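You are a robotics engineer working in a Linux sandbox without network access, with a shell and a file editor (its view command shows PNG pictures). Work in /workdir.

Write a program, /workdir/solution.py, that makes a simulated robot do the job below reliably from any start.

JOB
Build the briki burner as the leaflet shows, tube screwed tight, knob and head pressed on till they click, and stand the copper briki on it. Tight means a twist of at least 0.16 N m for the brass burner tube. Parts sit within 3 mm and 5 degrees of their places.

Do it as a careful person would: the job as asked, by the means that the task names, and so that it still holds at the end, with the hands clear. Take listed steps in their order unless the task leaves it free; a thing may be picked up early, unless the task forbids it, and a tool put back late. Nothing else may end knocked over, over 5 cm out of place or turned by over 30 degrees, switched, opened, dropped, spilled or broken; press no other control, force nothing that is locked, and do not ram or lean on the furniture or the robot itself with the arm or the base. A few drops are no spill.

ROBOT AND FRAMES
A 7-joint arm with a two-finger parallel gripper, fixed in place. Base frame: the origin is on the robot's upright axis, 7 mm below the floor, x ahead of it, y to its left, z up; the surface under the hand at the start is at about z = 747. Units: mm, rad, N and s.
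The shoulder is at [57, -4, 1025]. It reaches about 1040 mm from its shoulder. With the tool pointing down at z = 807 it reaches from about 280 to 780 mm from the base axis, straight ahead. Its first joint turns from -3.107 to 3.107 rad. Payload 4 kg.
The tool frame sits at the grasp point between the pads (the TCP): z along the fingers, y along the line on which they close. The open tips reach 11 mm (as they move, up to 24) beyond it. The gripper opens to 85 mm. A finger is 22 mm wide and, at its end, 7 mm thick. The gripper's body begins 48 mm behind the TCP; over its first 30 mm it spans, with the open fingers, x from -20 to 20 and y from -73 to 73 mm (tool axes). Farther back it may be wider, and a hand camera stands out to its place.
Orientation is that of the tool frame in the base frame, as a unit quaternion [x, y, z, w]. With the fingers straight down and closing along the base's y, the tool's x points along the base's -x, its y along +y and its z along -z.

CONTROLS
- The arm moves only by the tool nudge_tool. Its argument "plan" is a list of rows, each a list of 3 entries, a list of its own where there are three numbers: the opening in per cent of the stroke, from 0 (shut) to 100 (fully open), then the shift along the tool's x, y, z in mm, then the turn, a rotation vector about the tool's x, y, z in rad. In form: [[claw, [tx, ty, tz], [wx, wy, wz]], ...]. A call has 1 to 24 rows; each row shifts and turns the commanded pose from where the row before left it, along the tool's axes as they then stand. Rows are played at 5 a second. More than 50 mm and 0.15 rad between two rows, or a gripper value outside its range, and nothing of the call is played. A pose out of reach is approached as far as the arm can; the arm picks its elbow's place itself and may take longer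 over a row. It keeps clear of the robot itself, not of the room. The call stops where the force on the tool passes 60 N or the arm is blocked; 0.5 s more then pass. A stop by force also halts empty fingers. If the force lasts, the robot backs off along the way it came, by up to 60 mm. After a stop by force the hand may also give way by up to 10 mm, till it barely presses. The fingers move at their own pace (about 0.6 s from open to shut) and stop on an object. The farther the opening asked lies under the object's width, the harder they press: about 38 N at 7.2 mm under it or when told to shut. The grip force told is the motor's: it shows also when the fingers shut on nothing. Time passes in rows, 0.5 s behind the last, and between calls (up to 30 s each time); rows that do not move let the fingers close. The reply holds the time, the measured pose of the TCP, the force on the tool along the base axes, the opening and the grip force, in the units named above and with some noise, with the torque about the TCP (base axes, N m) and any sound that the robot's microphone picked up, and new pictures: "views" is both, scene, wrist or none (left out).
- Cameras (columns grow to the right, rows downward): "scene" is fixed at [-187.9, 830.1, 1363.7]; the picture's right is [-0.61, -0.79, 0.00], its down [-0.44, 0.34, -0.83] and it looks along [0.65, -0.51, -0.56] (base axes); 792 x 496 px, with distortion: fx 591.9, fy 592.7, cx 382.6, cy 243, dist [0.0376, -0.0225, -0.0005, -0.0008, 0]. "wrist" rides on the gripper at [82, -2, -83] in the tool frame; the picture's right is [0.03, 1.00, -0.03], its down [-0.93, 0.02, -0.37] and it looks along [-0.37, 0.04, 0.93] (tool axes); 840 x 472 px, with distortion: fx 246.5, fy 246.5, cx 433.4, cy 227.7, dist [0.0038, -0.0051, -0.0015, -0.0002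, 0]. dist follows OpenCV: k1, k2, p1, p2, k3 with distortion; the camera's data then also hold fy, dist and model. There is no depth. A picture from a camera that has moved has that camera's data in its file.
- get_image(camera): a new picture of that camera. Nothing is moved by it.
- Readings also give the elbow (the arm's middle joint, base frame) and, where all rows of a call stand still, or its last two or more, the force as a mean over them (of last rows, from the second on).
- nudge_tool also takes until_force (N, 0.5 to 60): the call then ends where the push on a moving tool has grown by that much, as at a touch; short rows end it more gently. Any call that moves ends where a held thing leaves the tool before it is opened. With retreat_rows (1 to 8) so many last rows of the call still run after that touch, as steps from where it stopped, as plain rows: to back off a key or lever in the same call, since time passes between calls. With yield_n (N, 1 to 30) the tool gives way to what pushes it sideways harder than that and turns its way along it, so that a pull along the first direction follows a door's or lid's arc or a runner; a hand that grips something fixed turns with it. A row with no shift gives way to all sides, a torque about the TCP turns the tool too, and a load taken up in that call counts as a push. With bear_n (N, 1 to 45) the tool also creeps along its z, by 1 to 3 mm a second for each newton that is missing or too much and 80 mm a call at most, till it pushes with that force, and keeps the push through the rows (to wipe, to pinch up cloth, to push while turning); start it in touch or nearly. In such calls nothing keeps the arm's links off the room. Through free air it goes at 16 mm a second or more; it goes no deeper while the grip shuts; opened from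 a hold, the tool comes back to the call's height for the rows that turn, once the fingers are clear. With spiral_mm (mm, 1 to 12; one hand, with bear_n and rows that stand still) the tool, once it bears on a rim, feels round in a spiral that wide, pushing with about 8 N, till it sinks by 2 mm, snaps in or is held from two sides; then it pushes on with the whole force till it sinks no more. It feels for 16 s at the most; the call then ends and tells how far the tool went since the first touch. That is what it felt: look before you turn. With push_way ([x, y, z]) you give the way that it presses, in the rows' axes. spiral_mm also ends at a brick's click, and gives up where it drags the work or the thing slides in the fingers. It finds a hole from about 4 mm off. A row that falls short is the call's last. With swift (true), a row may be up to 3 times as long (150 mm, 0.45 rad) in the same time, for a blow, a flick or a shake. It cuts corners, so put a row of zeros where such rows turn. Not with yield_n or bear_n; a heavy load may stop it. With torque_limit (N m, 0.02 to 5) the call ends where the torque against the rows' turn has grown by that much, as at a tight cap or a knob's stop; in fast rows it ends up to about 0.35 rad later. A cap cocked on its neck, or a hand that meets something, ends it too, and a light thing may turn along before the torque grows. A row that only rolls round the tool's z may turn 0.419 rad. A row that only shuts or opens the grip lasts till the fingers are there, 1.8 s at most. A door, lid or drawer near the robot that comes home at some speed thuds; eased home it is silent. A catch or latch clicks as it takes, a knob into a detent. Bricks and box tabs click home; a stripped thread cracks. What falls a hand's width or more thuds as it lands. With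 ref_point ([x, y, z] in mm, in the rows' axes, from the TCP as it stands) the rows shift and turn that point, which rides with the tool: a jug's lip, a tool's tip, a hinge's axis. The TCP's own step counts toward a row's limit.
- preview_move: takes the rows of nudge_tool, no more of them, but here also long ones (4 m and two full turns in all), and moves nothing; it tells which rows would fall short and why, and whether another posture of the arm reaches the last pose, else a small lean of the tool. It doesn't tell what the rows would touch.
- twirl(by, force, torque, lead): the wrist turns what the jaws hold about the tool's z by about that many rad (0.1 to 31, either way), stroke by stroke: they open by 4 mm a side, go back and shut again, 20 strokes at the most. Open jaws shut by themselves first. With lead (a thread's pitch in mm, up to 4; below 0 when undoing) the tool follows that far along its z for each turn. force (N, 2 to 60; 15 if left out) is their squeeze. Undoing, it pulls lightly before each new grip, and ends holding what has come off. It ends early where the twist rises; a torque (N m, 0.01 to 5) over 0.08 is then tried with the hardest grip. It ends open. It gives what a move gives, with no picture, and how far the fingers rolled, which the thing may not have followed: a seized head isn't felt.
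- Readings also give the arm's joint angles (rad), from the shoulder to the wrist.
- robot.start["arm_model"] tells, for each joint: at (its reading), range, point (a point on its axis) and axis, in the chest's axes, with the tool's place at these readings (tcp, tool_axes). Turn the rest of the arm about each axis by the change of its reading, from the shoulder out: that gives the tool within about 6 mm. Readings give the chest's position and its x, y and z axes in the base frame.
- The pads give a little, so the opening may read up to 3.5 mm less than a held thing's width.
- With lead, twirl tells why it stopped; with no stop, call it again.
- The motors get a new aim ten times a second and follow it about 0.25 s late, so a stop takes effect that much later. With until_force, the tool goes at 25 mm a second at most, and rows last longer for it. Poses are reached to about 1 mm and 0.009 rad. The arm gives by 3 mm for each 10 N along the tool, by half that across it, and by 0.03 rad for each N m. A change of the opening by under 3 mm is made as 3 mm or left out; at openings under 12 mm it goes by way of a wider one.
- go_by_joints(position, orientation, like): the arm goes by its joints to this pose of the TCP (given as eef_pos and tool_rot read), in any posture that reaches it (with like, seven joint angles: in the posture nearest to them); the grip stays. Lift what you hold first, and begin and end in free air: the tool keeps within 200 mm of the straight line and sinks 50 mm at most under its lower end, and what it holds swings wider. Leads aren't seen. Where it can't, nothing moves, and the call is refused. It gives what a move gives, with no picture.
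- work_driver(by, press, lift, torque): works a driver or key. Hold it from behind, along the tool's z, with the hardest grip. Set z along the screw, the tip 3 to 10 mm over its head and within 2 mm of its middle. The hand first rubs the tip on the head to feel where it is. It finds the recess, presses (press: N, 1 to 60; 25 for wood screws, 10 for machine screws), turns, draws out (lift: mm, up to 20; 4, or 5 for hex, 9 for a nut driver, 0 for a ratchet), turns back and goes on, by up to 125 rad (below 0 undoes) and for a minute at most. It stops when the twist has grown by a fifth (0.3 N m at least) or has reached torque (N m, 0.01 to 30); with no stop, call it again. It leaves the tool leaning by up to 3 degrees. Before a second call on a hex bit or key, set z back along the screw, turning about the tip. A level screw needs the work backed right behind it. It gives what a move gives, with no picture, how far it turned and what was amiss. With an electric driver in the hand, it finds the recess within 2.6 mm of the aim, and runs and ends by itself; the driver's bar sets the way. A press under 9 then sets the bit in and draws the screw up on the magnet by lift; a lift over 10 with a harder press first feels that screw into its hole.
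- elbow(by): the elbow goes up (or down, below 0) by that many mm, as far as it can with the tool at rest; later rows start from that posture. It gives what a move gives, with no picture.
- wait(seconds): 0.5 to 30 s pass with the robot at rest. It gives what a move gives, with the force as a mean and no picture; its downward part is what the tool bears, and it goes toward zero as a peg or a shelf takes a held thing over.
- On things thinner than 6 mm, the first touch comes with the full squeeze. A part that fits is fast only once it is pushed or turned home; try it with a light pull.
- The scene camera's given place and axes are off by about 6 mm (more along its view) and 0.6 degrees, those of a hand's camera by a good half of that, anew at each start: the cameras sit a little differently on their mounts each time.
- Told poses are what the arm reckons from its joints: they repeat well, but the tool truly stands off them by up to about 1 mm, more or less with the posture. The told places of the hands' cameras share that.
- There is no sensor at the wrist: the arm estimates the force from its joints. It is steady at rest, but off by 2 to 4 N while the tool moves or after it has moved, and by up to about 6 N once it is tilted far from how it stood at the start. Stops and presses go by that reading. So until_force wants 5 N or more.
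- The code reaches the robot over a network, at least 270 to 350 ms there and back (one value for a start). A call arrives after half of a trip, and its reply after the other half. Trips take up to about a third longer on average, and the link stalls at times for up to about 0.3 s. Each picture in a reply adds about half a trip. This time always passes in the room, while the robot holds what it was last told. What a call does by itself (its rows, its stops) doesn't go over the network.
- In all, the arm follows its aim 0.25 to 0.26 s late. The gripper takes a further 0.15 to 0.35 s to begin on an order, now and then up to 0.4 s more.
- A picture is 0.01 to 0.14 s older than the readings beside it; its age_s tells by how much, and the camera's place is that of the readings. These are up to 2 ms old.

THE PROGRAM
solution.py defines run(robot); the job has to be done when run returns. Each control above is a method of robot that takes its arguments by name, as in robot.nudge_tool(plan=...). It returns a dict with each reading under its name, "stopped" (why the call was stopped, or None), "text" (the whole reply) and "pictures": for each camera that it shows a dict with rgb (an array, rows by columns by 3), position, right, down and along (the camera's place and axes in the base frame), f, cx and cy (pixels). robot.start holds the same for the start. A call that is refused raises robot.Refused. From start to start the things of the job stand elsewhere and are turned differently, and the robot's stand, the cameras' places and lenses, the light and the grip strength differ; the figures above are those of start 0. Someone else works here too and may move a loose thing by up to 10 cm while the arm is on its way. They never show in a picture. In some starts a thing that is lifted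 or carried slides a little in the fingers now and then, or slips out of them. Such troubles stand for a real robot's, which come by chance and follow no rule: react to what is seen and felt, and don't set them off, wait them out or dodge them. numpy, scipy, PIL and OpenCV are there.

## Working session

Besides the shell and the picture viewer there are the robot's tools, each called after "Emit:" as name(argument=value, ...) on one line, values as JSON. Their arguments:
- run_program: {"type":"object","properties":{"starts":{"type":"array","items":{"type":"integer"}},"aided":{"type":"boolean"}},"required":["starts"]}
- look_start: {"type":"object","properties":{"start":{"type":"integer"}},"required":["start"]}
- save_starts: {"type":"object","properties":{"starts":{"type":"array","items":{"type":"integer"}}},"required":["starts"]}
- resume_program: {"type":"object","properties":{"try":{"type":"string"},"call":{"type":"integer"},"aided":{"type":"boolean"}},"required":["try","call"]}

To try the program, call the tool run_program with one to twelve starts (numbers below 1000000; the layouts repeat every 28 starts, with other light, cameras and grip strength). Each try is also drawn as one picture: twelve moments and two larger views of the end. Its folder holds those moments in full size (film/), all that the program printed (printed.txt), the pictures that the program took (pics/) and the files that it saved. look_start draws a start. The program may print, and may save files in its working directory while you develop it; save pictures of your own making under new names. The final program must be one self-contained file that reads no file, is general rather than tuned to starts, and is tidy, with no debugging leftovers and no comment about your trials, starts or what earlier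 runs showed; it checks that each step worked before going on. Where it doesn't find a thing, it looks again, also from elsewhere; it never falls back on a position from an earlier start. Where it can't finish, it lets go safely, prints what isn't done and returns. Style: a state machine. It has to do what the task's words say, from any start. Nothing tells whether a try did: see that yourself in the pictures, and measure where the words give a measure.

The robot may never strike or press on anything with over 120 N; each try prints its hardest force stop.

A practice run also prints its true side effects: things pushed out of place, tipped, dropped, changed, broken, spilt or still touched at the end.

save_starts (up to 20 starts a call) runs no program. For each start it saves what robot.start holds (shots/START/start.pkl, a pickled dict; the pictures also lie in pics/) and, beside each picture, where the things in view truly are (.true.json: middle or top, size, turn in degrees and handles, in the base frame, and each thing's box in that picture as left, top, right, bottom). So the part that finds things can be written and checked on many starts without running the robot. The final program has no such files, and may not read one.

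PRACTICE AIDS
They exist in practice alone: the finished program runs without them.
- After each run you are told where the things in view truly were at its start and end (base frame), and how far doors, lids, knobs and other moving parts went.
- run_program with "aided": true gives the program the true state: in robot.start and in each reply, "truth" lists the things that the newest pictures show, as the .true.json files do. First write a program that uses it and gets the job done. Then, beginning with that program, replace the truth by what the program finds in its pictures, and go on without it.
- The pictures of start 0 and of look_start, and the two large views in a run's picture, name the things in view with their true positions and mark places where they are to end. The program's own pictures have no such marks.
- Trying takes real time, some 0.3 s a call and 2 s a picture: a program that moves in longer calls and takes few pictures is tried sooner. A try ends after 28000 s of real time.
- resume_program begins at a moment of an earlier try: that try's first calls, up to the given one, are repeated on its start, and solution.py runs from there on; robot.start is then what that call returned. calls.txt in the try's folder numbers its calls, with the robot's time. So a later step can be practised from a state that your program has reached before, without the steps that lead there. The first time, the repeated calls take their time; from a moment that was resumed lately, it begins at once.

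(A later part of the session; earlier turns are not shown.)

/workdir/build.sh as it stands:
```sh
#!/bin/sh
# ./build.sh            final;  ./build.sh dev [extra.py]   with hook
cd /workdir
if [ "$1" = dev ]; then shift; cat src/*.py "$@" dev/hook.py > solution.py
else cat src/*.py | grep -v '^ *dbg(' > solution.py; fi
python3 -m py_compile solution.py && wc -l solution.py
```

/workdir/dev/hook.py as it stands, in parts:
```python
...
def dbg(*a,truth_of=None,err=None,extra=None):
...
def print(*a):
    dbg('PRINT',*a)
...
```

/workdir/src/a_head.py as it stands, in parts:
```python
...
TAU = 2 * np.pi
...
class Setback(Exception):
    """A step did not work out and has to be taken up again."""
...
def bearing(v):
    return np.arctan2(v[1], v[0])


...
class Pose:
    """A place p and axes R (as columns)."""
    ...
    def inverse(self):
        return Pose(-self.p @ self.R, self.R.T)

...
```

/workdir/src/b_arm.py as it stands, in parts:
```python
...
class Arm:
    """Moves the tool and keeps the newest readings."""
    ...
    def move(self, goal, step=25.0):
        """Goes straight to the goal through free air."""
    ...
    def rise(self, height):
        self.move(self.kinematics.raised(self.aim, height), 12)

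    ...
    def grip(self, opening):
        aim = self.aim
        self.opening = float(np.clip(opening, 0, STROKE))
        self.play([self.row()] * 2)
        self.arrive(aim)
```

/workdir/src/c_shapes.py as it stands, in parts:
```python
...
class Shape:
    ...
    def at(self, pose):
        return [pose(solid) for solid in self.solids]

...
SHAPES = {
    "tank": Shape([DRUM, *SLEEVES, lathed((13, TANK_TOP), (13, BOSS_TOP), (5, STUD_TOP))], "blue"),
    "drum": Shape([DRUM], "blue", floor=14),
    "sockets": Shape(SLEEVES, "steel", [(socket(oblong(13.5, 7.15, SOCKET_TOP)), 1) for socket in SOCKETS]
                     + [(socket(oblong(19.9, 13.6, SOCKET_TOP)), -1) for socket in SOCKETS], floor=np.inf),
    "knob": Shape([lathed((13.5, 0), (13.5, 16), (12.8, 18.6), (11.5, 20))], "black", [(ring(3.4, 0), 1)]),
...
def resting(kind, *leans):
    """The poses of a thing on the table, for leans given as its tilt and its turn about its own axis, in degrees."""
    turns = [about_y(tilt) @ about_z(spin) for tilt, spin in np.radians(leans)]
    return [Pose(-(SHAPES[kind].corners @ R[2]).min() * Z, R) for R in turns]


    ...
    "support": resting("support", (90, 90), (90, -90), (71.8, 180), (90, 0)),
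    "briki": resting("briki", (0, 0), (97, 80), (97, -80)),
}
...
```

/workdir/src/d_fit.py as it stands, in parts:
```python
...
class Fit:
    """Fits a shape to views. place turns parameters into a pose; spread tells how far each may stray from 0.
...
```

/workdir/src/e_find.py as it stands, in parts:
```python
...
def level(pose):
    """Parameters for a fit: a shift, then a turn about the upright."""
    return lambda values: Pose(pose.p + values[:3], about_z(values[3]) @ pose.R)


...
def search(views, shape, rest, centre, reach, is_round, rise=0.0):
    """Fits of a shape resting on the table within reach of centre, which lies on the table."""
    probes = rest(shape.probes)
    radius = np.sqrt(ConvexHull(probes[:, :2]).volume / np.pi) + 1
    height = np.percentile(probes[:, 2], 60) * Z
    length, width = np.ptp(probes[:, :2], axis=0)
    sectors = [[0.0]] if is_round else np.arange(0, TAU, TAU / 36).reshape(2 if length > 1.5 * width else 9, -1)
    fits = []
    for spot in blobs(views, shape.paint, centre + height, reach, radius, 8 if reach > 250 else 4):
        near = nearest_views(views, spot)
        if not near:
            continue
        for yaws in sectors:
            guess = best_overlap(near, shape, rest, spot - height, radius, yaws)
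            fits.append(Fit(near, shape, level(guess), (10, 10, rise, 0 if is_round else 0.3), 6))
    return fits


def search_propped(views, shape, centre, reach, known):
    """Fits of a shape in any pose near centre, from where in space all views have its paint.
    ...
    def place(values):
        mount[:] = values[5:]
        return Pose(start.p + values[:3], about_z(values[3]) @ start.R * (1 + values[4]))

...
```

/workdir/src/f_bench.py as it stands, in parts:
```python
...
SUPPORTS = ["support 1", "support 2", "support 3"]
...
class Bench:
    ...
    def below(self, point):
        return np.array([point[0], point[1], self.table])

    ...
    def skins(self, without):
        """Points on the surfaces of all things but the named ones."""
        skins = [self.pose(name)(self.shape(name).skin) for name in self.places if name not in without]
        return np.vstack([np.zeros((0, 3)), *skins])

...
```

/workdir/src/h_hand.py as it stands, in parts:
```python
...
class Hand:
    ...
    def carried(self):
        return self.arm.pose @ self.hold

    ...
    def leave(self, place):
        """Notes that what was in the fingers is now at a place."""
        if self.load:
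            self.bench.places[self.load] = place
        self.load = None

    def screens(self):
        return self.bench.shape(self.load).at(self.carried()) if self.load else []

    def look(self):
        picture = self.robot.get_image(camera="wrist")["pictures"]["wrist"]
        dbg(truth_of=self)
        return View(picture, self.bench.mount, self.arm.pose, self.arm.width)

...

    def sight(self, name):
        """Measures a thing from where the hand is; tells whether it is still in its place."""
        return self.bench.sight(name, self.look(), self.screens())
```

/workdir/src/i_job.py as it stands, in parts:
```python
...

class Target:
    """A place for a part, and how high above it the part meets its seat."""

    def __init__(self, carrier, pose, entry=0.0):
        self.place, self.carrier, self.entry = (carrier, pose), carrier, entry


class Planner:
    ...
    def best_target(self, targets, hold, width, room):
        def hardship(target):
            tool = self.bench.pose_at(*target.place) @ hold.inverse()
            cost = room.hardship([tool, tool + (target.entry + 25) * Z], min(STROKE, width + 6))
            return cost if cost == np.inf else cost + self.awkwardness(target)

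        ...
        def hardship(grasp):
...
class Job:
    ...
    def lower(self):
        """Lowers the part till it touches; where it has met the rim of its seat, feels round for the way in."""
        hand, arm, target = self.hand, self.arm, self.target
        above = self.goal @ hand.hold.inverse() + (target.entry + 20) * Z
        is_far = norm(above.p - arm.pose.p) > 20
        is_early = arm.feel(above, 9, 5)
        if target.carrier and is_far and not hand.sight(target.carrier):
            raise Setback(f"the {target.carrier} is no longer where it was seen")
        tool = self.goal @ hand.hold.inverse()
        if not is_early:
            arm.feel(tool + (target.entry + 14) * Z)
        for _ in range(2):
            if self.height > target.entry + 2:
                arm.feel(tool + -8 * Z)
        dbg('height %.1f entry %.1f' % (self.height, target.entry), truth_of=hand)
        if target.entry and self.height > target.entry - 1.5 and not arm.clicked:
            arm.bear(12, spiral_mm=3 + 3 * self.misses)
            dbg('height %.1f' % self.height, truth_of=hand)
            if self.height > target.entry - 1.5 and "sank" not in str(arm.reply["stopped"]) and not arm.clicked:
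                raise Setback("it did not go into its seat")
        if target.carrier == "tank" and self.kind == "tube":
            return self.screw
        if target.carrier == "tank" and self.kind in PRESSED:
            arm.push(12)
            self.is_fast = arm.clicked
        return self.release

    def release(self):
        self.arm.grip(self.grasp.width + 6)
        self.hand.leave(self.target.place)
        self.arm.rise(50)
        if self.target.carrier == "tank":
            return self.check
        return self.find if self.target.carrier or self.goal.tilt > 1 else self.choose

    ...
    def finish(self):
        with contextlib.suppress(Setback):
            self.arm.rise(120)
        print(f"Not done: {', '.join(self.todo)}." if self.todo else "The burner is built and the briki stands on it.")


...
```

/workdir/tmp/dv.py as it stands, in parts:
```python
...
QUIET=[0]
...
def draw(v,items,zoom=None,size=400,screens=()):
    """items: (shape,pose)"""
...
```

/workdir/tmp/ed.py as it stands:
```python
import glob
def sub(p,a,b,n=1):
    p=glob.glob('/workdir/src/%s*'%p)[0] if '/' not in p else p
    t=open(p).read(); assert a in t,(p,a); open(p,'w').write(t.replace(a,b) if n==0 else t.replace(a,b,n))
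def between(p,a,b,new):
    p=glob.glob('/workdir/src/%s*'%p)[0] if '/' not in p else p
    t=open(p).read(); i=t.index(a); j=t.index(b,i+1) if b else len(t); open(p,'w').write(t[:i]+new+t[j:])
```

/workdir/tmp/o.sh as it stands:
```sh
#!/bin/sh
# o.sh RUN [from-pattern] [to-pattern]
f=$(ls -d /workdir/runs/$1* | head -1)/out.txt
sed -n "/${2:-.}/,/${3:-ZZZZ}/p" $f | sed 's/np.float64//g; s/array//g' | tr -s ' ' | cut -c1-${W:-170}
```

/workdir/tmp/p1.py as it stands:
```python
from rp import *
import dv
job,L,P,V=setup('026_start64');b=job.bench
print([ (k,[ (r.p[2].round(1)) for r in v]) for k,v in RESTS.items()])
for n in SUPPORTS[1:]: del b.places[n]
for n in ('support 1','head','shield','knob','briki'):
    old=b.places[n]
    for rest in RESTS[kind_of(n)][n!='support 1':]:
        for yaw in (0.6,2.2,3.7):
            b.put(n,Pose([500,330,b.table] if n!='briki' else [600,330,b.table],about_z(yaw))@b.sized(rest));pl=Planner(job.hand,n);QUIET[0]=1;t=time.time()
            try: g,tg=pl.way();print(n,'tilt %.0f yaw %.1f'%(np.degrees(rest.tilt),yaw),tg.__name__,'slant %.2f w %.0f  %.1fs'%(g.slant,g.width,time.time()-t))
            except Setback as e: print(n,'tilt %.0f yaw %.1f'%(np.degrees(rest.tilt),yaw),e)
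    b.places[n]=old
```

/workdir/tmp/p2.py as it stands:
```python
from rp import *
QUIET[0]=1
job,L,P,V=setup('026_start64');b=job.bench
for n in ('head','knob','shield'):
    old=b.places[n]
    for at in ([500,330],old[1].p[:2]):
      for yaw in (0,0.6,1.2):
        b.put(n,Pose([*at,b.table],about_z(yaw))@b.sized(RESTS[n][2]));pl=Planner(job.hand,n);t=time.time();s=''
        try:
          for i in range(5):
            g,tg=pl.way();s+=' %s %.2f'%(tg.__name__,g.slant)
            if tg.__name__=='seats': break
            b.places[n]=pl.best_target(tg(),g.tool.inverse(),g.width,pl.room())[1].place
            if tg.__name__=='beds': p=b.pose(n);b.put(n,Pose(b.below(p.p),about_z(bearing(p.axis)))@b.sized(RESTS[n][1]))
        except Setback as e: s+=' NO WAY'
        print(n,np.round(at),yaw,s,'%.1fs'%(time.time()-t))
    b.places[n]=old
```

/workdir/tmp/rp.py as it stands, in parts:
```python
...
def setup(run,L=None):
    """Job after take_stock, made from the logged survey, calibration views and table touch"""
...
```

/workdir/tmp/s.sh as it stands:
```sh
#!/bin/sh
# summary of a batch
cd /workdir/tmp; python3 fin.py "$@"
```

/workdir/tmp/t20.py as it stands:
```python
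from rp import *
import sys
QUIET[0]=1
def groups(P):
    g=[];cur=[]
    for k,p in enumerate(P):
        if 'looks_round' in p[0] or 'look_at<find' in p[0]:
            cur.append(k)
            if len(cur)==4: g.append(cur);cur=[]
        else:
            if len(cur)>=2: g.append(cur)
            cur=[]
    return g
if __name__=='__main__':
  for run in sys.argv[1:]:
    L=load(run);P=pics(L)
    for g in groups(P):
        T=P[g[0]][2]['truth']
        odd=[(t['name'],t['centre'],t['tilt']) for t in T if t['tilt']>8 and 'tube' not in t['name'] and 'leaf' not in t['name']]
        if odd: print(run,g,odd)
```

View /workdir/tmp/a.jpg

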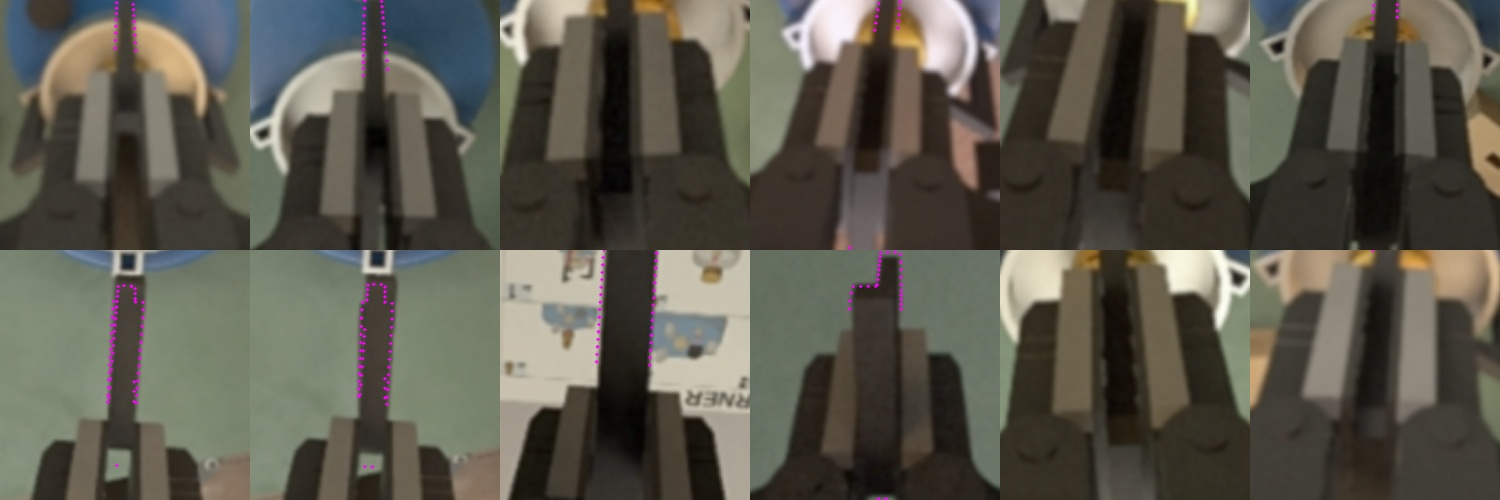

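```bash
cd /workdir/tmp; python3 - <<'E'
from ed import *
between('h_','''    def sight(self''',None,'''    def sight(self, name):
        """Measures a thing from where the hand is; tells whether it is still in its place."""
        view = self.look()
        if self.load == "tube":
            self.follow_slide(view)
        return self.bench.sight(name, view, self.screens())

    def follow_slide(self, view):
        """Notes how far what is in the fingers has slid down in them."""
        pose, shape = self.carried(), self.bench.shape(self.load)
        fits = [Fit([view], shape, level(pose + -slide * Z), (0.3, 0.3, 5, 0), 4) for slide in range(0, 41, 5)]
        sureness, seen = max(((fit.quality * fit.inside, fit.pose) for fit in fits), key=by_rating)
        dbg('slide %.1f %.2f' % (pose.p[2] - seen.p[2], sureness))
        if sureness > 0.45 and pose.p[2] - seen.p[2] > 2:
            self.hold = self.arm.pose.inverse() @ seen


''')
sub('i_','''                raise Setback("it did not go into its seat")''','''                self.misses += 2 * (self.height > target.entry + 15)
                raise Setback("it did not go into its seat")''')
E
cd ..; for r in 93 90; do W=170 tmp/o.sh 034_start$r "STATE choose briki" | grep -v "swing\|force on the tool changed\|STATE \(app\|pick\|rec\)\|<travel\|<approach\|^tank\|^drum" | head -64; echo; done
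```

```text
STATE choose briki
grasp 0.42 ('0.13', ([ 0.11, 1.07, 0. , 0.82, 0.07, 1.15, -0.57]))
sight briki [-0.71 0.93 0. -0.01] q 0.84 in 0.98 shown 1.00 ERR [1.5 0. 1.9] 0.6 tilt 0
sight briki [-0.21 -0.33 0. 0.01] q 0.75 in 0.97 shown 1.00 ERR [ 1.3 -0.3 1.9] 0.6 tilt 0
 #168 go<move<pick t531 [759.4, 53.6, 860.7] F [1.0, -1.4, -0.1] w 76.8 q3 0.03
 #169 go<feel<pick {'until_force': 10} t534 [758.6, 54.1, 824.8] F [1.0, -1.1, -0.8] w 76.8 q3 0.03
 #170 grip<pick t536 [758.8, 53.9, 825.6] F [0.6, -2.0, -1.2] w 54.4 q3 0.03
 #171 go<move<rise t538 [759.2, 54.2, 871.0] F [1.4, -0.8, -2.9] w 54.4 q3 0.03
STATE carry briki
 | stopped: the held thing left the tool; the commanded pose is now the measured one
PRINT briki: it slipped out of the fingers
 #174 grip<recover t542 [725.3, 88.4, 914.8] F [2.0, -1.4, -0.1] w 0.0 q3 -0.00
 #175 go<move<rise t544 [725.4, 88.3, 964.6] F [0.2, 0.0, 0.0] w 0.0 q3 0.00
STATE find briki
spot briki [([758.0, 26.0, 787.0], 97, 0.35)] ERR [-25. 39.9 64.5] 0.0 tilt 97
spot briki [([757.0, 26.0, 787.0], 97, 0.34)] ERR [-25.2 40. 64.5] 0.0 tilt 97
spot briki [([757.0, 26.0, 787.0], 97, 0.35)] ERR [-25.4 40. 64.5] 0.0 tilt 97
spot briki [([757.0, 26.0, 787.0], 97, 0.35)] ERR [-25.4 40. 64.5] 0.0 tilt 97
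STATE choose briki
grasp inf None
grasp inf None
grasp 1.36 ('1.70', ([-0. , 1.15, 0. , 0.74, -0.04, 1.18, 2.16]))
sight briki [ 0.05 0.86 0. -0.01] q 0.56 in 0.97 shown 1.00 ERR [-25.3 40.9 64.5] 0.0 tilt 97
sight briki [ 0.09 -0.18 0. 0. ] q 0.52 in 0.98 shown 0.86 ERR [-25.2 40.7 64.5] 0.0 tilt 97
 #183 go<move<pick t605 [766.9, 11.9, 823.9] F [1.3, -0.7, -1.3] w 85.2 q3 -0.05
 #184 go<feel<pick {'until_force': 10} t608 [766.4, 11.4, 788.8] F [1.3, -1.3, -1.1] w 85.2 q3 -0.05
 #185 grip<pick t611 [766.4, 11.5, 789.2] F [1.0, -2.2, -0.5] w 67.6 q3 -0.05
 #186 go<move<rise t612 [766.9, 11.2, 834.4] F [0.2, -2.1, -2.9] w 67.6 q3 -0.02
STATE carry briki
 | stopped in row 4: the held thing left the tool; the commanded pose is now the measured one
PRINT briki: it slipped out of the fingers
 #188 grip<recover t616 [766.4, 11.5, 913.4] F [0.2, -1.2, -1.8] w 0.0 q3 -0.02
 #189 go<move<rise t618 [766.6, 11.5, 963.3] F [2.6, -1.5, -0.3] w 0.0 q3 -0.02
STATE find briki
spot briki []
spot briki []
spot briki []
spot briki []
STATE survey briki
 #194 go<move<survey t668 [662.4, 8.9, 1080.2] F [1.7, -2.5, -0.7] w 0.0 q3 -0.02
STATE take_stock briki
spot drum (([470.45, 186.46, 750.26]), (0.324142735719404))
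spot block [([652.0, 155.0, 750.0], 0, 0.75), ([652.0, 155.0, 750.0], 0, 0.75), ([652.0, 155.0, 750.0], 0, 0.75)] 
slots [0.03 0.02 0.09]
spot briki [([785.0, 57.0, 787.0], 97, 0.27)] ERR [51.4 -3.2 55.5] 0.0 tilt 97
STATE choose briki
grasp inf None
grasp 1.82 ('1.18', ([0.18, 0.93, 0. , 1.4 , 0.59, 0.38, 2.38]))
sight briki [-2.33 -1.36 0. 0. ] q 0.34 in 0.91 shown 0.81 ERR [49. -4.5 55.5] 0.0 tilt 97
sight briki [ 0.69 0.1 0. -0.01] q 0.23 in 0.89 shown 1.00 ERR [49.7 -4.4 55.5] 0.0 tilt 97
 #205 go<move<pick t727 [762.8, 58.2, 823.0] F [2.5, -3.1, 0.5] w 85.2 q3 0.04
 #206 go<feel<pick {'until_force': 10} t730 [763.9, 58.8, 788.0] F [1.9, -3.1, 0.4] w 85.2 q3 0.11
 #207 grip<pick t733 [763.8, 58.4, 788.4] F [1.1, -2.3, -0.3] w 68.4 q3 0.11
 #208 go<move<rise t734 [764.0, 58.3, 834.0] F [2.8, -3.1, -1.0] w 68.4 q3 0.07
STATE carry briki
STATE lower briki
 #213 go<feel<lower {'until_force': 9} t750 [685.6, 50.6, 799.4] F [2.1, -2.7, -3.6] w 67.6 q3 0.00
 #214 go<feel<lower {'until_force': 9} t751 [685.5, 50.9, 788.9] F [2.2, -4.0, -1.6] w 67.6 q3 -0.00
 #215 go<feel<lower {'until_force': 7.0} t753 [685.3, 50.7, 783.6] F [2.1, -3.5, -2.6] w 67.6 q3 -0.00
 #216 go<feel<lower {'until_force': 7.0} t755 [686.3, 52.1, 771.9] F [2.0, -2.2, -2.7] w 67.6 q3 -0.01
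 #217 go<feel<lower {'until_force': 7.0} t757 [685.8, 51.7, 771.8] F [2.1, -3.1, -0.6] w 67.6 q3 -0.01
height 2.3 entry 0.0
 TRUE briki [ -7.36 74.19 -12.89] tilt 2 vs 0 w 67.6
STATE release briki

STATE choose briki
grasp 0.82 ('0.26', ([ 0.45, 1.18, 0. , 0.64, 0.2 , 1.14, -0.83]))
sight briki [-0.13 -0.35 0. -0.01] q 0.87 in 0.98 shown 1.00 ERR [ 0.7 -0.2 0.2] -0.7 tilt 0
sight briki [-0.02 -0.14 0. -0.01] q 0.73 in 0.97 shown 1.00 ERR [ 0.7 -0.3 0.2] -0.7 tilt 0
 #231 go<move<pick t782 [761.8, 274.5, 845.5] F [1.8, -1.0, -3.5] w 81.6 q3 0.05
 #232 go<feel<pick {'until_force': 10} t785 [760.9, 274.6, 810.6] F [0.8, -0.2, -1.3] w 81.6 q3 0.05
 #233 grip<pick t787 [761.4, 274.9, 810.7] F [1.6, 0.0, -0.4] w 58.4 q3 0.05
 #234 go<move<rise t788 [761.1, 274.6, 855.6] F [2.5, -0.4, -4.8] w 58.4 q3 0.05
STATE carry briki
 | heard: thud
 | stopped: the held thing left the tool; the commanded pose is now the measured one
PRINT briki: it slipped out of the fingers
 #237 grip<recover t794 [746.4, 273.8, 975.3] F [1.7, -1.0, -4.3] w 0.0 q3 0.03
 #238 go<move<rise t796 [739.3, 270.3, 1024.9] F [1.0, 0.7, -3.0] w 0.0 q3 0.03
STATE find briki
spot briki [([801.0, 311.0, 731.0], 0, 0.7), ([802.0, 311.0, 731.0], 0, 0.52)] ERR [ 0.8 -0.5 0.2] 0.6 tilt 0
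spot briki [([801.0, 311.0, 731.0], 0, 0.62), ([802.0, 311.0, 731.0], 0, 0.45)] ERR [ 0.8 -0.5 0.2] 0.6 tilt 0
STATE choose briki
grasp 0.94 ('0.39', ([ 0.46, 1.19, 0. , 0.66, 0.19, 0.94, -0.49]))
sight briki [ 0.16 -0.13 0. -0.02] q 0.79 in 0.98 shown 1.00 ERR [ 1. -0.6 0.2] -0.2 tilt 0
sight briki [-0.08 0.04 0. -0.02] q 0.75 in 0.98 shown 1.00 ERR [ 0.9 -0.6 0.2] -0.2 tilt 0
 #244 go<move<pick t825 [799.8, 310.9, 845.1] F [1.9, -0.9, -2.7] w 81.6 q3 0.06
 #245 go<feel<pick {'until_force': 10} t828 [799.9, 311.2, 809.8] F [3.0, -0.7, -2.0] w 81.6 q3 0.06
 #246 grip<pick t831 [799.9, 311.2, 809.8] F [3.1, -0.6, -1.5] w 58.4 q3 0.06
 #247 go<move<rise t832 [799.6, 311.3, 855.3] F [2.6, -1.2, -6.6] w 58.4 q3 0.06
STATE carry briki
 TRUE briki [ 0.57 -0.4 0.88] tilt 0 vs 0 w 58.4
STATE lower briki
 #251 go<feel<lower {'until_force': 9} t846 [598.0, 325.6, 968.7] F [1.8, 0.8, -3.9] w 58.4 q3 -0.04
 #252 go<feel<lower {'until_force': 7.0} t848 [598.1, 325.6, 962.9] F [2.3, 0.0, -3.1] w 58.4 q3 -0.04
 #253 go<feel<lower {'until_force': 7.0} t850 [598.3, 325.9, 948.4] F [2.3, 0.1, -2.4] w 58.4 q3 -0.05
height -0.8 entry 0.0
 TRUE briki [-0. -1.28 0.78] tilt 0 vs 0 w 58.4
STATE release briki
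 #254 grip<release t852 [598.3, 325.8, 948.5] F [2.4, 0.2, -2.6] w 67.2 q3 -0.05
 #255 go<move<rise t854 [597.7, 325.3, 998.5] F [3.1, -1.3, -3.7] w 67.2 q3 -0.06
STATE check briki
seated briki [0.32 0.48 0. 0.02] q 0.72 in 0.98 shown 1.00 1 ERR [0.2 0.4 1.6] -0.7 tilt 0
seated briki [0.48 0.38 0. 0.02] q 0.77 in 0.99 shown 1.00 2 ERR [0.4 0.3 1.6] -0.6 tilt 0
seated briki [0.53 0.37 0. 0.02] q 0.74 in 0.99 shown 1.00 3 ERR [0.5 0.3 1.6] -0.6 tilt 0
check [0.53 0.37 0. ] False
STATE go_on briki
STATE finish briki
 #258 go<move<rise t869 [538.3, 275.2, 1193.4] F [3.7, -0.6, -5.5] w 67.2 q3 -0.12
 | out of reach, approached as far as the arm can: row 12 (row 12: joint 6 at its end (1 is at the shoulder); short by 12.0 mm and 0.017 rad)
 #259 go<move<rise t870 [525.4, 268.4, 1214.4] F [2.6, -1.0, -1.8] w 67.2 q3 -0.22
 #260 go<move<rise t872 [525.5, 268.4, 1214.3] F [2.6, -1.1, -1.8] w 67.2 q3 -0.22
 | out of reach, approached as far as the arm can: row 1 (row 1: joint 6 at its end (1 is at the shoulder); short by 5.0 mm and 0.07 rad)
PRINT The burner is built and the briki stands on it.
```

```bash
cd /workdir; W=150 tmp/o.sh 034_start93 "#217" | grep "STATE ch\|sight\|spot\|PRINT\|grasp\|grip<" | head -24; cd tmp; python3 t20.py 034_start93; cat > t27.py <<'E'
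from rp import *
from t20 import groups
QUIET[0]=1
job,L,P,V=setup('034_start93');b=job.bench;sh=b.shape('briki');ims=[]
for g in groups(P):
    T=[t for t in P[g[0]][2]['truth'] if 'briki' in t['name'] and t['tilt']>8]
    if not T: continue
    views=[V(k) for k in g];fits=search_propped(views,sh,b.below(T[0]['centre']),150,b.skins(['briki',*SUPPORTS]))
    fits.sort(key=lambda f:-f.quality*f.inside)
    for f in fits[:3]: print(g,np.degrees(Rotation.from_matrix(f.pose.R).as_euler('ZYZ')),f.pose.p,'q %.2f in %.2f out %.2f low %.1f'%(f.quality,f.inside,f.outside,f.pose(sh.corners)[:,2].min()-b.table),[round(s[:,2].min()-b.table,1) for s in sh.at(f.pose)])
    ims.append(np.hstack([draw(v,[(sh,fits[0].pose)],size=330) for v in views]))
cv2.imwrite('a.jpg',np.vstack(ims))
for sp in (70,74,76,78,80): print(sp,[round(s[:,2].min(),1) for s in SHAPES['briki'].at(resting('briki',(97,sp))[0])])
E
OMP_NUM_THREADS=1 python3 t27.py | sed 's/np.float64//g'
```

```text
 #218 grip<release t758 [685.8, 51.6, 771.3] F [2.6, -3.0, -1.7] w 76.8 q3 -0.01
STATE choose briki
grasp 0.31 ('0.00', ([ 0.09, 0.96, 0. , 1.04, -0. , 1.14, 0.26]))
 #220 grip<approach t762 [685.5, 52.1, 821.0] F [2.9, -2.6, -2.6] w 76.8 q3 -0.02
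sight briki [ 2.05 -2.04 0. -0. ] q 0.01 in 0.00 shown 0.94 ERR [-63.2 -41.5 27.9] 67.8 tilt 97
PRINT briki: it is no longer where it was seen
spot briki [([802.0, 80.0, 787.0], 97, 0.59), ([801.0, 79.0, 787.0], 97, 0.52), ([802.0, 80.0, 787.0], 97, 0.37)] ERR [ 48.9 -14.4 64.5] 0.0 tilt 97
spot briki [([801.0, 80.0, 787.0], 97, 0.6), ([801.0, 79.0, 787.0], 97, 0.4), ([802.0, 80.0, 787.0], 97, 0.33)] ERR [ 48.7 -14.1 64.5] 0.0 tilt 97
STATE choose briki
grasp inf None
grasp 1.73 ('1.18', ([0.29, 1.04, 0. , 1.17, 0.68, 0.69, 2.12]))
 #227 grip<approach t797 [737.3, 94.6, 967.6] F [0.8, -2.2, -2.3] w 85.2 q3 -0.01
sight briki [-0.72 1.57 0. 0.01] q 0.59 in 0.92 shown 0.75 ERR [ 47.9 -12.5 64.5] 0.0 tilt 97
sight briki [-0.31 -0.87 0. -0.01] q 0.41 in 0.96 shown 0.91 ERR [ 47.6 -13.4 64.5] 0.0 tilt 97
 #232 grip<pick t810 [781.4, 86.9, 789.0] F [2.8, -3.4, 1.7] w 69.2 q3 0.03
 #242 grip<release t835 [685.9, 50.7, 769.5] F [3.2, -3.4, -1.6] w 76.0 q3 -0.01
STATE choose briki
grasp 0.33 ('0.00', ([ 0.09, 0.96, 0. , 1.04, -0. , 1.14, -1.48]))
 #244 grip<approach t838 [686.5, 50.6, 819.1] F [1.0, -2.5, -2.9] w 76.0 q3 -0.02
sight briki [-0.01 -0.06 0. 0.04] q 0.79 in 0.98 shown 1.00 ERR [ 0.9 -0.3 1.9] 0.7 tilt 0
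sight briki [ 0.6 5.98 0. -0.03] q 0.09 in 0.02 shown 1.00 ERR [-54.8 -64.7 1.9] -1.9 tilt 0
PRINT briki: it is no longer where it was seen
spot briki [([754.0, 117.0, 750.0], 0, 0.54), ([754.0, 117.0, 750.0], 0, 0.4)] ERR [2.3 0.6 1.9] 133.3 tilt 0
spot briki [([754.0, 117.0, 750.0], 0, 0.47), ([754.0, 117.0, 750.0], 0, 0.45)] ERR [2.2 0.6 1.9] 143.5 tilt 0
034_start93 [51, 52, 53, 54] [('copper briki', [815.0, 9.0, 772.0], 97)]
034_start93 [57, 58, 59, 60] [('copper briki', [737.0, 100.0, 781.0], 97)]
034_start93 [70, 71] [('copper briki', [765.0, 132.0, 772.0], 97)]
[51, 52, 53, 54] [-56.06  95.81  80.54] [756.89  25.9  785.16] q 0.61 in 0.99 out 0.63 low -1.4 [(-1.4), (-0.3), (19.0), (14.4), (1.6)]
[51, 52, 53, 54] [-56.3   95.75  79.91] [757.95  26.64 784.92] q 0.58 in 0.99 out 0.63 low -1.6 [(-1.6), (-0.5), (18.4), (13.5), (0.3)]
[51, 52, 53, 54] [-56.34  95.79  79.77] [757.97  26.67 784.97] q 0.58 in 0.99 out 0.63 low -1.6 [(-1.6), (-0.5), (18.3), (13.4), (0.0)]
[57, 58, 59, 60] [173.94  92.29 -93.16] [782.12  57.25 778.86] q 0.56 in 0.96 out 0.64 low -7.0 [(-7.0), (-2.4), (25.4), (25.8), (23.7)]
[57, 58, 59, 60] [174.04  92.03 -42.99] [782.16  58.25 778.88] q 0.49 in 0.95 out 0.72 low -61.1 [(-7.0), (-2.1), (-6.0), (-22.7), (-61.1)]
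[57, 58, 59, 60] [174.06  91.95 -29.06] [782.08  58.19 778.71] q 0.49 in 0.94 out 0.77 low -76.3 [(-7.1), (-2.2), (-11.7), (-31.5), (-76.3)]
[70, 71] [164.33  97.99 -80.13] [801.63  80.39 787.68] q 0.67 in 0.99 out 0.98 low -0.3 [(0.8), (-0.3), (18.8), (13.6), (-0.1)]
[70, 71] [164.41  97.61 -79.29] [801.81  81.36 787.39] q 0.62 in 0.99 out 0.98 low -1.4 [(0.6), (-0.2), (18.4), (12.9), (-1.4)]
[70, 71] [164.69  98.02 -75.81] [801.79  80.84 787.96] q 0.56 in 0.99 out 0.84 low -8.0 [(1.1), (-0.0), (16.1), (9.2), (-8.0)]Traceback (most recent call last):
  File "/workdir/tmp/t27.py", line 12, in <module>
    cv2.imwrite('a.jpg',np.vstack(ims))
                        ~~~~~~~~~^^^^^
    return _nx.concatenate(arrs, 0, dtype=dtype, casting=casting)
           ~~~~~~~~~~~~~~~^^^^^^^^^^^^^^^^^^^^^^^^^^^^^^^^^^^^^^^
ValueError: all the input array dimensions except for the concatenation axis must match exactly, but along dimension 1, the array at index 0 has size 1320 and the array at index 2 has size 660
```

View /workdir/tmp/a.jpg

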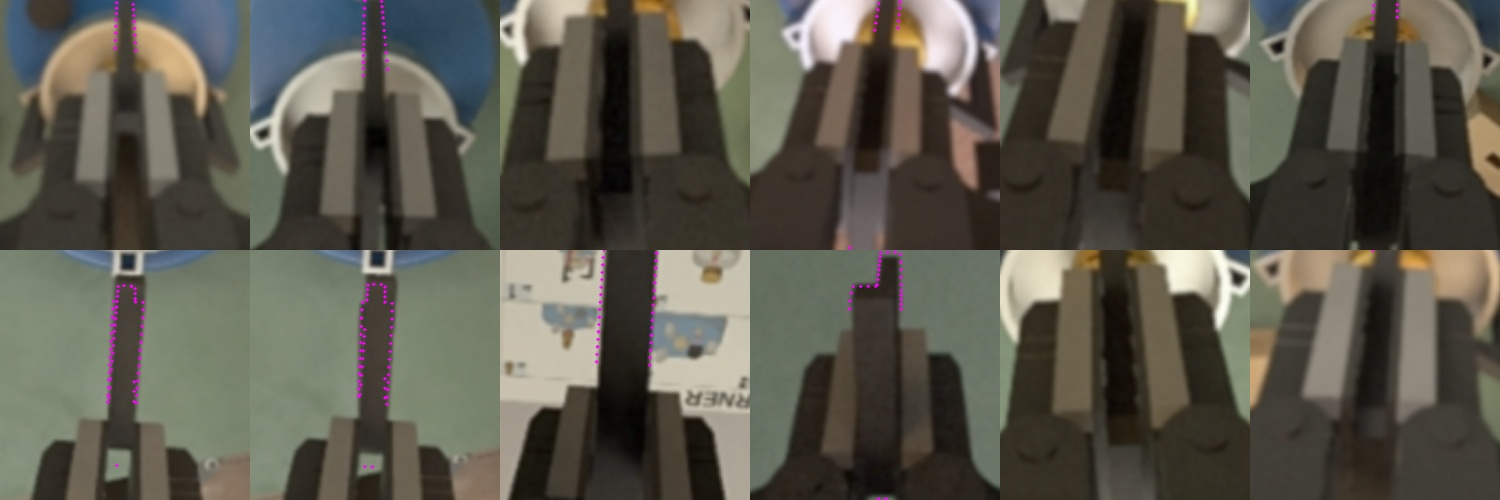

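```bash
cd /workdir/tmp; python3 - <<'E'
from ed import *
sub('c_','(97, 80), (97, -80)),','(97, 80), (97, -80), (97, 98), (97, -98)),')
sub('i_','''        self.arm.grip(self.grasp.width + 6)
        self.hand.leave(self.target.place)
        self.arm.rise(50)
''','''        """Lets go, draws the fingers back, and rises."""
        arm = self.arm
        arm.grip(self.grasp.width + 6)
        self.hand.leave(self.target.place)
        if self.grasp.slant > 0.7:
            arm.move(arm.aim @ DRAWN_BACK, 12)
        arm.rise(50)
''')
sub('i_','''room.hardship([tool, tool + (target.entry + 25) * Z], min''','''room.hardship([tool, tool @ DRAWN_BACK, tool + (target.entry + 25) * Z], min''')
sub('i_','''

class Target:''','''DRAWN_BACK = Pose(-22 * Z)


class Target:''')
sub('i_','''            self.arm.rise(120)''','''            self.arm.rise(60)''')
E
cd ..; sed -n 8,14p src/i_job.py; ./build.sh dev; cd tmp; OMP_NUM_THREADS=1 python3 p1.py | grep "tilt.*yaw" | cut -c1-100 | awk '{print}' | paste - - | column -t -s$'\t' & OMP_NUM_THREADS=1 timeout 500 python3 p2.py; wait
```

```text
         "support": (Pose(SOCKET_FLOOR * Z), SOCKET_TOP - SOCKET_FLOOR),
         "briki": (Pose((SOCKET_FLOOR + SUPPORT_LENGTH) * Z, SOCKETS[0].R), 0.0)}
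DRAWN_BACK = Pose(-22 * Z)


class Target:
    """A place for a part, and how high above it the part meets its seat."""
2079 solution.py
head [500 330] 0  NO WAY 4.4s
head [500 330] 0.6  beds 2.75 stands 0.79 seats 0.00 7.2s
head [500 330] 1.2  beds 2.75 stands 0.79 seats 0.00 7.3s
head [356. 332.] 0  beds 2.62 stands 0.79 seats 0.00 8.9s
head [356. 332.] 0.6  beds 2.62 stands 0.79 seats 0.00 8.9s
head [356. 332.] 1.2  beds 2.88 stands 0.79 seats 0.00 7.6s
knob [500 330] 0  beds 3.01 beds 1.57 seats 0.65 27.2s
knob [500 330] 0.6  beds 2.88 beds 1.57 seats 0.65 28.5s
knob [500 330] 1.2  beds 2.75 beds 1.57 seats 0.65 28.5s
knob [548. 375.] 0  beds 2.88 beds 1.57 seats 0.65 25.5s
knob [548. 375.] 0.6  beds 2.88 beds 1.57 seats 0.65 25.1s
knob [548. 375.] 1.2  beds 2.88 beds 1.57 seats 0.65 24.7s
shield [500 330] 0  beds 2.62 beds 1.44 seats 0.65 43.0s
shield [500 330] 0.6  beds 2.75 beds 1.44 seats 0.65 50.8s
shield [500 330] 1.2  beds 2.75 beds 1.44 seats 0.65 51.1s
shield [312. 264.] 0  beds 2.62 seats 0.65 11.6s
shield [312. 264.] 0.6  beds 2.62 seats 0.65 13.6s
shield [312. 264.] 1.2  beds 2.62 seats 0.65 14.9sbash: column: command not found
```

```bash
cd /workdir; python3 - <<'E'
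import sys;sys.path.insert(0,'tmp')
from ed import *
sub('e_','sectors = [[0.0]] if is_round else np.arange(0, TAU, TAU / 36).reshape(2 if length > 1.5 * width else 9, -1)',
'''all_round = np.arange(0, TAU, TAU / 36).reshape(2 if length > 1.5 * width else 9, -1)
    sectors = [[bearing(centre)]] if is_round else all_round''')
E
for r in 94 89 91 86 92; do echo "== $r"; W=260 tmp/o.sh 034_start$r "STATE screw" "STATE check" | grep "twirl\||" ; done; ls dev
```

```text
== 94
 #86 twirl<screw {'by': 20.0, 'force': 20, 'torque': 0.25, 'lead': 1.5} t292 [493.1, 405.2, 846.7] F [-1.5, 1.4, -0.5] w 29.5 q3 0.62
 | fingers rolled: 15.882
 | strokes: 6
 #87 twirl<screw {'by': 20.0, 'force': 20, 'torque': 0.25, 'lead': 1.5} t371 [492.0, 405.9, 844.4] F [1.0, 2.4, -1.8] w 29.5 q3 0.17
 | fingers rolled: 13.579
 | strokes: 7
 | stopped: the twist at the wrist rose to the torque asked for
== 89
 #106 twirl<screw {'by': 20.0, 'force': 20, 'torque': 0.25, 'lead': 1.5} t351 [537.6, 342.1, 843.7] F [-1.0, -0.8, 0.0] w 31.5 q3 0.67
 | fingers rolled: 15.708
 | strokes: 6
 #107 twirl<screw {'by': 20.0, 'force': 20, 'torque': 0.25, 'lead': 1.5} t416 [536.4, 342.5, 842.3] F [-1.2, 0.4, -0.9] w 31.5 q3 0.21
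 | fingers rolled: 11.449
 | strokes: 6
 | stopped: the twist at the wrist rose to the torque asked for
== 91
 #102 twirl<screw {'by': 20.0, 'force': 20, 'torque': 0.25, 'lead': 1.5} t361 [441.5, 229.1, 841.9] F [0.5, -0.2, -1.3] w 32.5 q3 0.88
 | fingers rolled: 16.232
 | strokes: 6
 #103 twirl<screw {'by': 20.0, 'force': 20, 'torque': 0.25, 'lead': 1.5} t399 [441.2, 228.3, 841.5] F [1.0, -1.3, 0.3] w 32.5 q3 0.30
 | fingers rolled: 4.712
 | strokes: 4
 | stopped: the twist at the wrist rose to the torque asked for
== 86
 #91 twirl<screw {'by': 20.0, 'force': 20, 'torque': 0.25, 'lead': 1.5} t299 [579.7, 355.0, 846.3] F [1.0, -0.7, -0.7] w 29.9 q3 0.58
 | fingers rolled: 15.708
 | strokes: 6
 #92 twirl<screw {'by': 20.0, 'force': 20, 'torque': 0.25, 'lead': 1.5} t352 [579.7, 354.4, 845.4] F [-0.3, -1.8, -1.0] w 29.9 q3 0.34
 | fingers rolled: 8.762
 | strokes: 5
 | stopped: the twist at the wrist rose to the torque asked for
== 92
 #93 twirl<screw {'by': 20.0, 'force': 20, 'torque': 0.25, 'lead': 1.5} t330 [424.2, 515.3, 838.7] F [2.1, 0.0, 1.0] w 31.2 q3 0.54
 | fingers rolled: 15.533
 | strokes: 6
 #94 twirl<screw {'by': 20.0, 'force': 20, 'torque': 0.25, 'lead': 1.5} t377 [423.4, 515.6, 838.2] F [1.4, 2.9, 1.1] w 30.8 q3 0.01
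 | fingers rolled: 5.725
 | strokes: 5
 | stopped: the twist at the wrist rose to the torque asked for
allviews.py
base.py
e1.py
e2.py
e3.py
e4.py
e5.py
e6.py
e7.py
hook.py
late.py
vis0.py
```

```bash
cd /workdir; cat > dev/weak.py <<'E'

_twirl=Arm.twirl;_wrench=Arm.wrench
def _t(s,a):
    s.TWIST=.12
    try: return _twirl(s,a)
    finally: del s.TWIST
def _yaws(s,tag):
    r=s.robot.get_image(camera='scene');dbg('YAWS',tag,[(t['name'][-4:],t['yaw'],t['centre']) for t in r['truth'] if t['name'][-4:] in('tube','tank')])
def _w(s):
    _yaws(s,'before');t=_wrench(s);dbg('WRENCH',t);_yaws(s,'after');return t
Arm.twirl=_t;Arm.wrench=_w
E
./build.sh dev dev/weak.py
```

```text
2091 solution.py
```

Emit:
run_program(starts=[85,97,98], aided=true)

```text
start 85: the program ran to its end; ended at 681 s after 295 calls; force stops 0; side effects: none; picture: runs/035_start85/film.png
truly, at the start (base frame, mm): blue burner tank middle [495.0, 357.0, 768.0], turned -21.0 degrees; steel wind shield middle [461.0, 621.0, 742.0], turned -132.0 degrees; black pot support middle [640.0, 157.0, 784.0], turned -9.0 degrees; black pot support middle [646.0, 194.0, 784.0], turned -9.0 degrees; black pot support middle [651.0, 231.0, 784.0], turned -9.0 degrees; copper briki middle [847.0, 307.0, 783.0], turned -98.0 degrees; black valve knob middle [495.0, 521.0, 744.0], turned -3.0 degrees; brass burner tube middle [610.0, 431.0, 746.0], turned -96.0 degrees; brass burner head middle [536.0, 200.0, 744.0], turned -139.0 degrees; pepper mill middle [366.0, 496.0, 825.0], turned 101.0 degrees; brass thumb nut middle [154.0, 618.0, 744.0], turned -81.0 degrees; blue trough lid middle [347.0, 646.0, 750.0], turned 48.0 degrees; brass thumb nut middle [89.0, 734.0, 744.0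], turned -8.0 degrees
truly, at the end (base frame, mm): blue burner tank middle [494.0, 355.0, 768.0], turned -21.0 degrees; steel wind shield middle [495.0, 355.0, 837.0], turned -147.0 degrees; black pot support middle [507.0, 390.0, 819.0], turned 69.0 degrees; black pot support middle [518.0, 326.0, 819.0], turned -51.0 degrees; black pot support middle [457.0, 349.0, 819.0], turned -171.0 degrees; copper briki middle [518.0, 325.0, 910.0], turned -51.0 degrees; black valve knob middle [479.0, 313.0, 789.0], turned -9.0 degrees; pepper mill middle [366.0, 496.0, 825.0], turned 101.0 degrees

start 97: the program ran to its end; ended at 708 s after 286 calls; force stops 0; side effects: none; picture: runs/035_start97/film.png
truly, at the start (base frame, mm): blue burner tank middle [463.0, 256.0, 768.0], turned -79.0 degrees; steel wind shield middle [638.0, 350.0, 740.0], turned -30.0 degrees; black pot support middle [749.0, 160.0, 786.0], turned -99.0 degrees; black pot support middle [789.0, 153.0, 786.0], turned -99.0 degrees; black pot support middle [830.0, 146.0, 786.0], turned -99.0 degrees; copper briki middle [588.0, 144.0, 785.0], turned -145.0 degrees; black valve knob middle [484.0, 429.0, 741.0], turned -111.0 degrees; brass burner tube middle [298.0, 441.0, 744.0], turned 156.0 degrees; brass burner head middle [558.0, 473.0, 741.0], turned 89.0 degrees
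truly, at the end (base frame, mm): blue burner tank middle [462.0, 256.0, 768.0], turned -80.0 degrees; steel wind shield middle [463.0, 257.0, 844.0], turned -19.0 degrees; black pot support middle [502.0, 264.0, 824.0], turned 10.0 degrees; black pot support middle [448.0, 218.0, 824.0], turned -110.0 degrees; black pot support middle [436.0, 287.0, 824.0], turned 130.0 degrees; copper briki middle [448.0, 216.0, 924.0], turned -109.0 degrees; black valve knob middle [414.0, 247.0, 791.0], turned -119.0 degrees; brass burner tube middle [462.0, 256.0, 822.0], turned 62.0 degrees; brass burner head middle [462.0, 256.0, 849.0], turned 69.0 degrees

start 98: the program ran to its end; ended at 607 s after 248 calls; force stops 0; side effects: none; picture: runs/035_start98/film.png
truly, at the start (base frame, mm): blue burner tank middle [403.0, 376.0, 773.0], turned 90.0 degrees; steel wind shield middle [423.0, 553.0, 747.0], turned -71.0 degrees; black pot support middle [755.0, 244.0, 790.0], turned 88.0 degrees; black pot support middle [717.0, 246.0, 790.0], turned 88.0 degrees; black pot support middle [679.0, 247.0, 790.0], turned 88.0 degrees; copper briki middle [613.0, 340.0, 789.0], turned -140.0 degrees; black valve knob middle [260.0, 409.0, 748.0], turned -45.0 degrees; brass burner tube middle [471.0, 229.0, 751.0], turned -105.0 degrees; brass burner head middle [366.0, 228.0, 748.0], turned -103.0 degrees
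truly, at the end (base frame, mm): blue burner tank middle [403.0, 376.0, 773.0], turned 90.0 degrees; steel wind shield middle [403.0, 376.0, 844.0], turned -27.0 degrees; black pot support middle [365.0, 376.0, 825.0], turned 180.0 degrees; black pot support middle [422.0, 408.0, 825.0], turned 60.0 degrees; black pot support middle [422.0, 343.0, 825.0], turned -60.0 degrees; copper briki middle [423.0, 411.0, 918.0], turned 59.0 degrees; black valve knob middle [448.0, 375.0, 794.0], turned -31.0 degrees; brass burner tube middle [403.0, 376.0, 824.0], turned -76.0 degrees; brass burner head middle [403.0, 375.0, 850.0], turned -89.0 degrees
```

```bash
cd /workdir; tmp/s.sh 035 | cut -c1-200; grep -h "YAWS\|WRENCH\|^slide" runs/035*/out.txt | cut -c1-200
```

```text
035_start85 L1 t680 F30 snaps2 ref1 briki off0.3 yaw0 tilt0 dz 1 1 -0 0 -0,-0,-0 0
     1 shield: it is no longer where it was seen
035_start97 L13 t708 F42 snaps2 ref1 briki off0.3 yaw1 tilt0 dz 1 1 -0 -0 0,0,0 -0
     1 shield: it is no longer where it was seen
035_start98 L14 t607 F22 snaps2 ref0 briki off1.2 yaw-1 tilt0 dz 1 2 1 0 -0,-0,-0 0
slide 1.9 0.58
slide 1.0 0.27
YAWS before [('tank', -21.0, [495.0, 356.0, 768.0]), ('tube', -95.0, [495.0, 356.0, 817.0])]
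WRENCH 0.08583333333333332
YAWS after [('tank', -21.0, [495.0, 356.0, 768.0]), ('tube', -105.0, [495.0, 356.0, 817.0])]
YAWS before [('tank', -21.0, [495.0, 356.0, 768.0]), ('tube', -103.0, [495.0, 356.0, 817.0])]
WRENCH 0.28916666666666674
YAWS after [('tank', -21.0, [495.0, 356.0, 768.0]), ('tube', -106.0, [495.0, 356.0, 817.0])]
slide -2.8 0.35
slide 7.7 0.25
YAWS before [('tank', -79.0, [463.0, 256.0, 768.0]), ('tube', 67.0, [463.0, 256.0, 822.0])]
WRENCH 0.3733333333333333
YAWS after [('tank', -79.0, [462.0, 256.0, 768.0]), ('tube', 62.0, [462.0, 256.0, 822.0])]
slide 1.4 0.64
slide 1.3 0.45
YAWS before [('tank', 90.0, [403.0, 376.0, 773.0]), ('tube', -66.0, [403.0, 376.0, 824.0])]
WRENCH 0.26249999999999996
YAWS after [('tank', 90.0, [403.0, 376.0, 773.0]), ('tube', -76.0, [403.0, 376.0, 824.0])]
```

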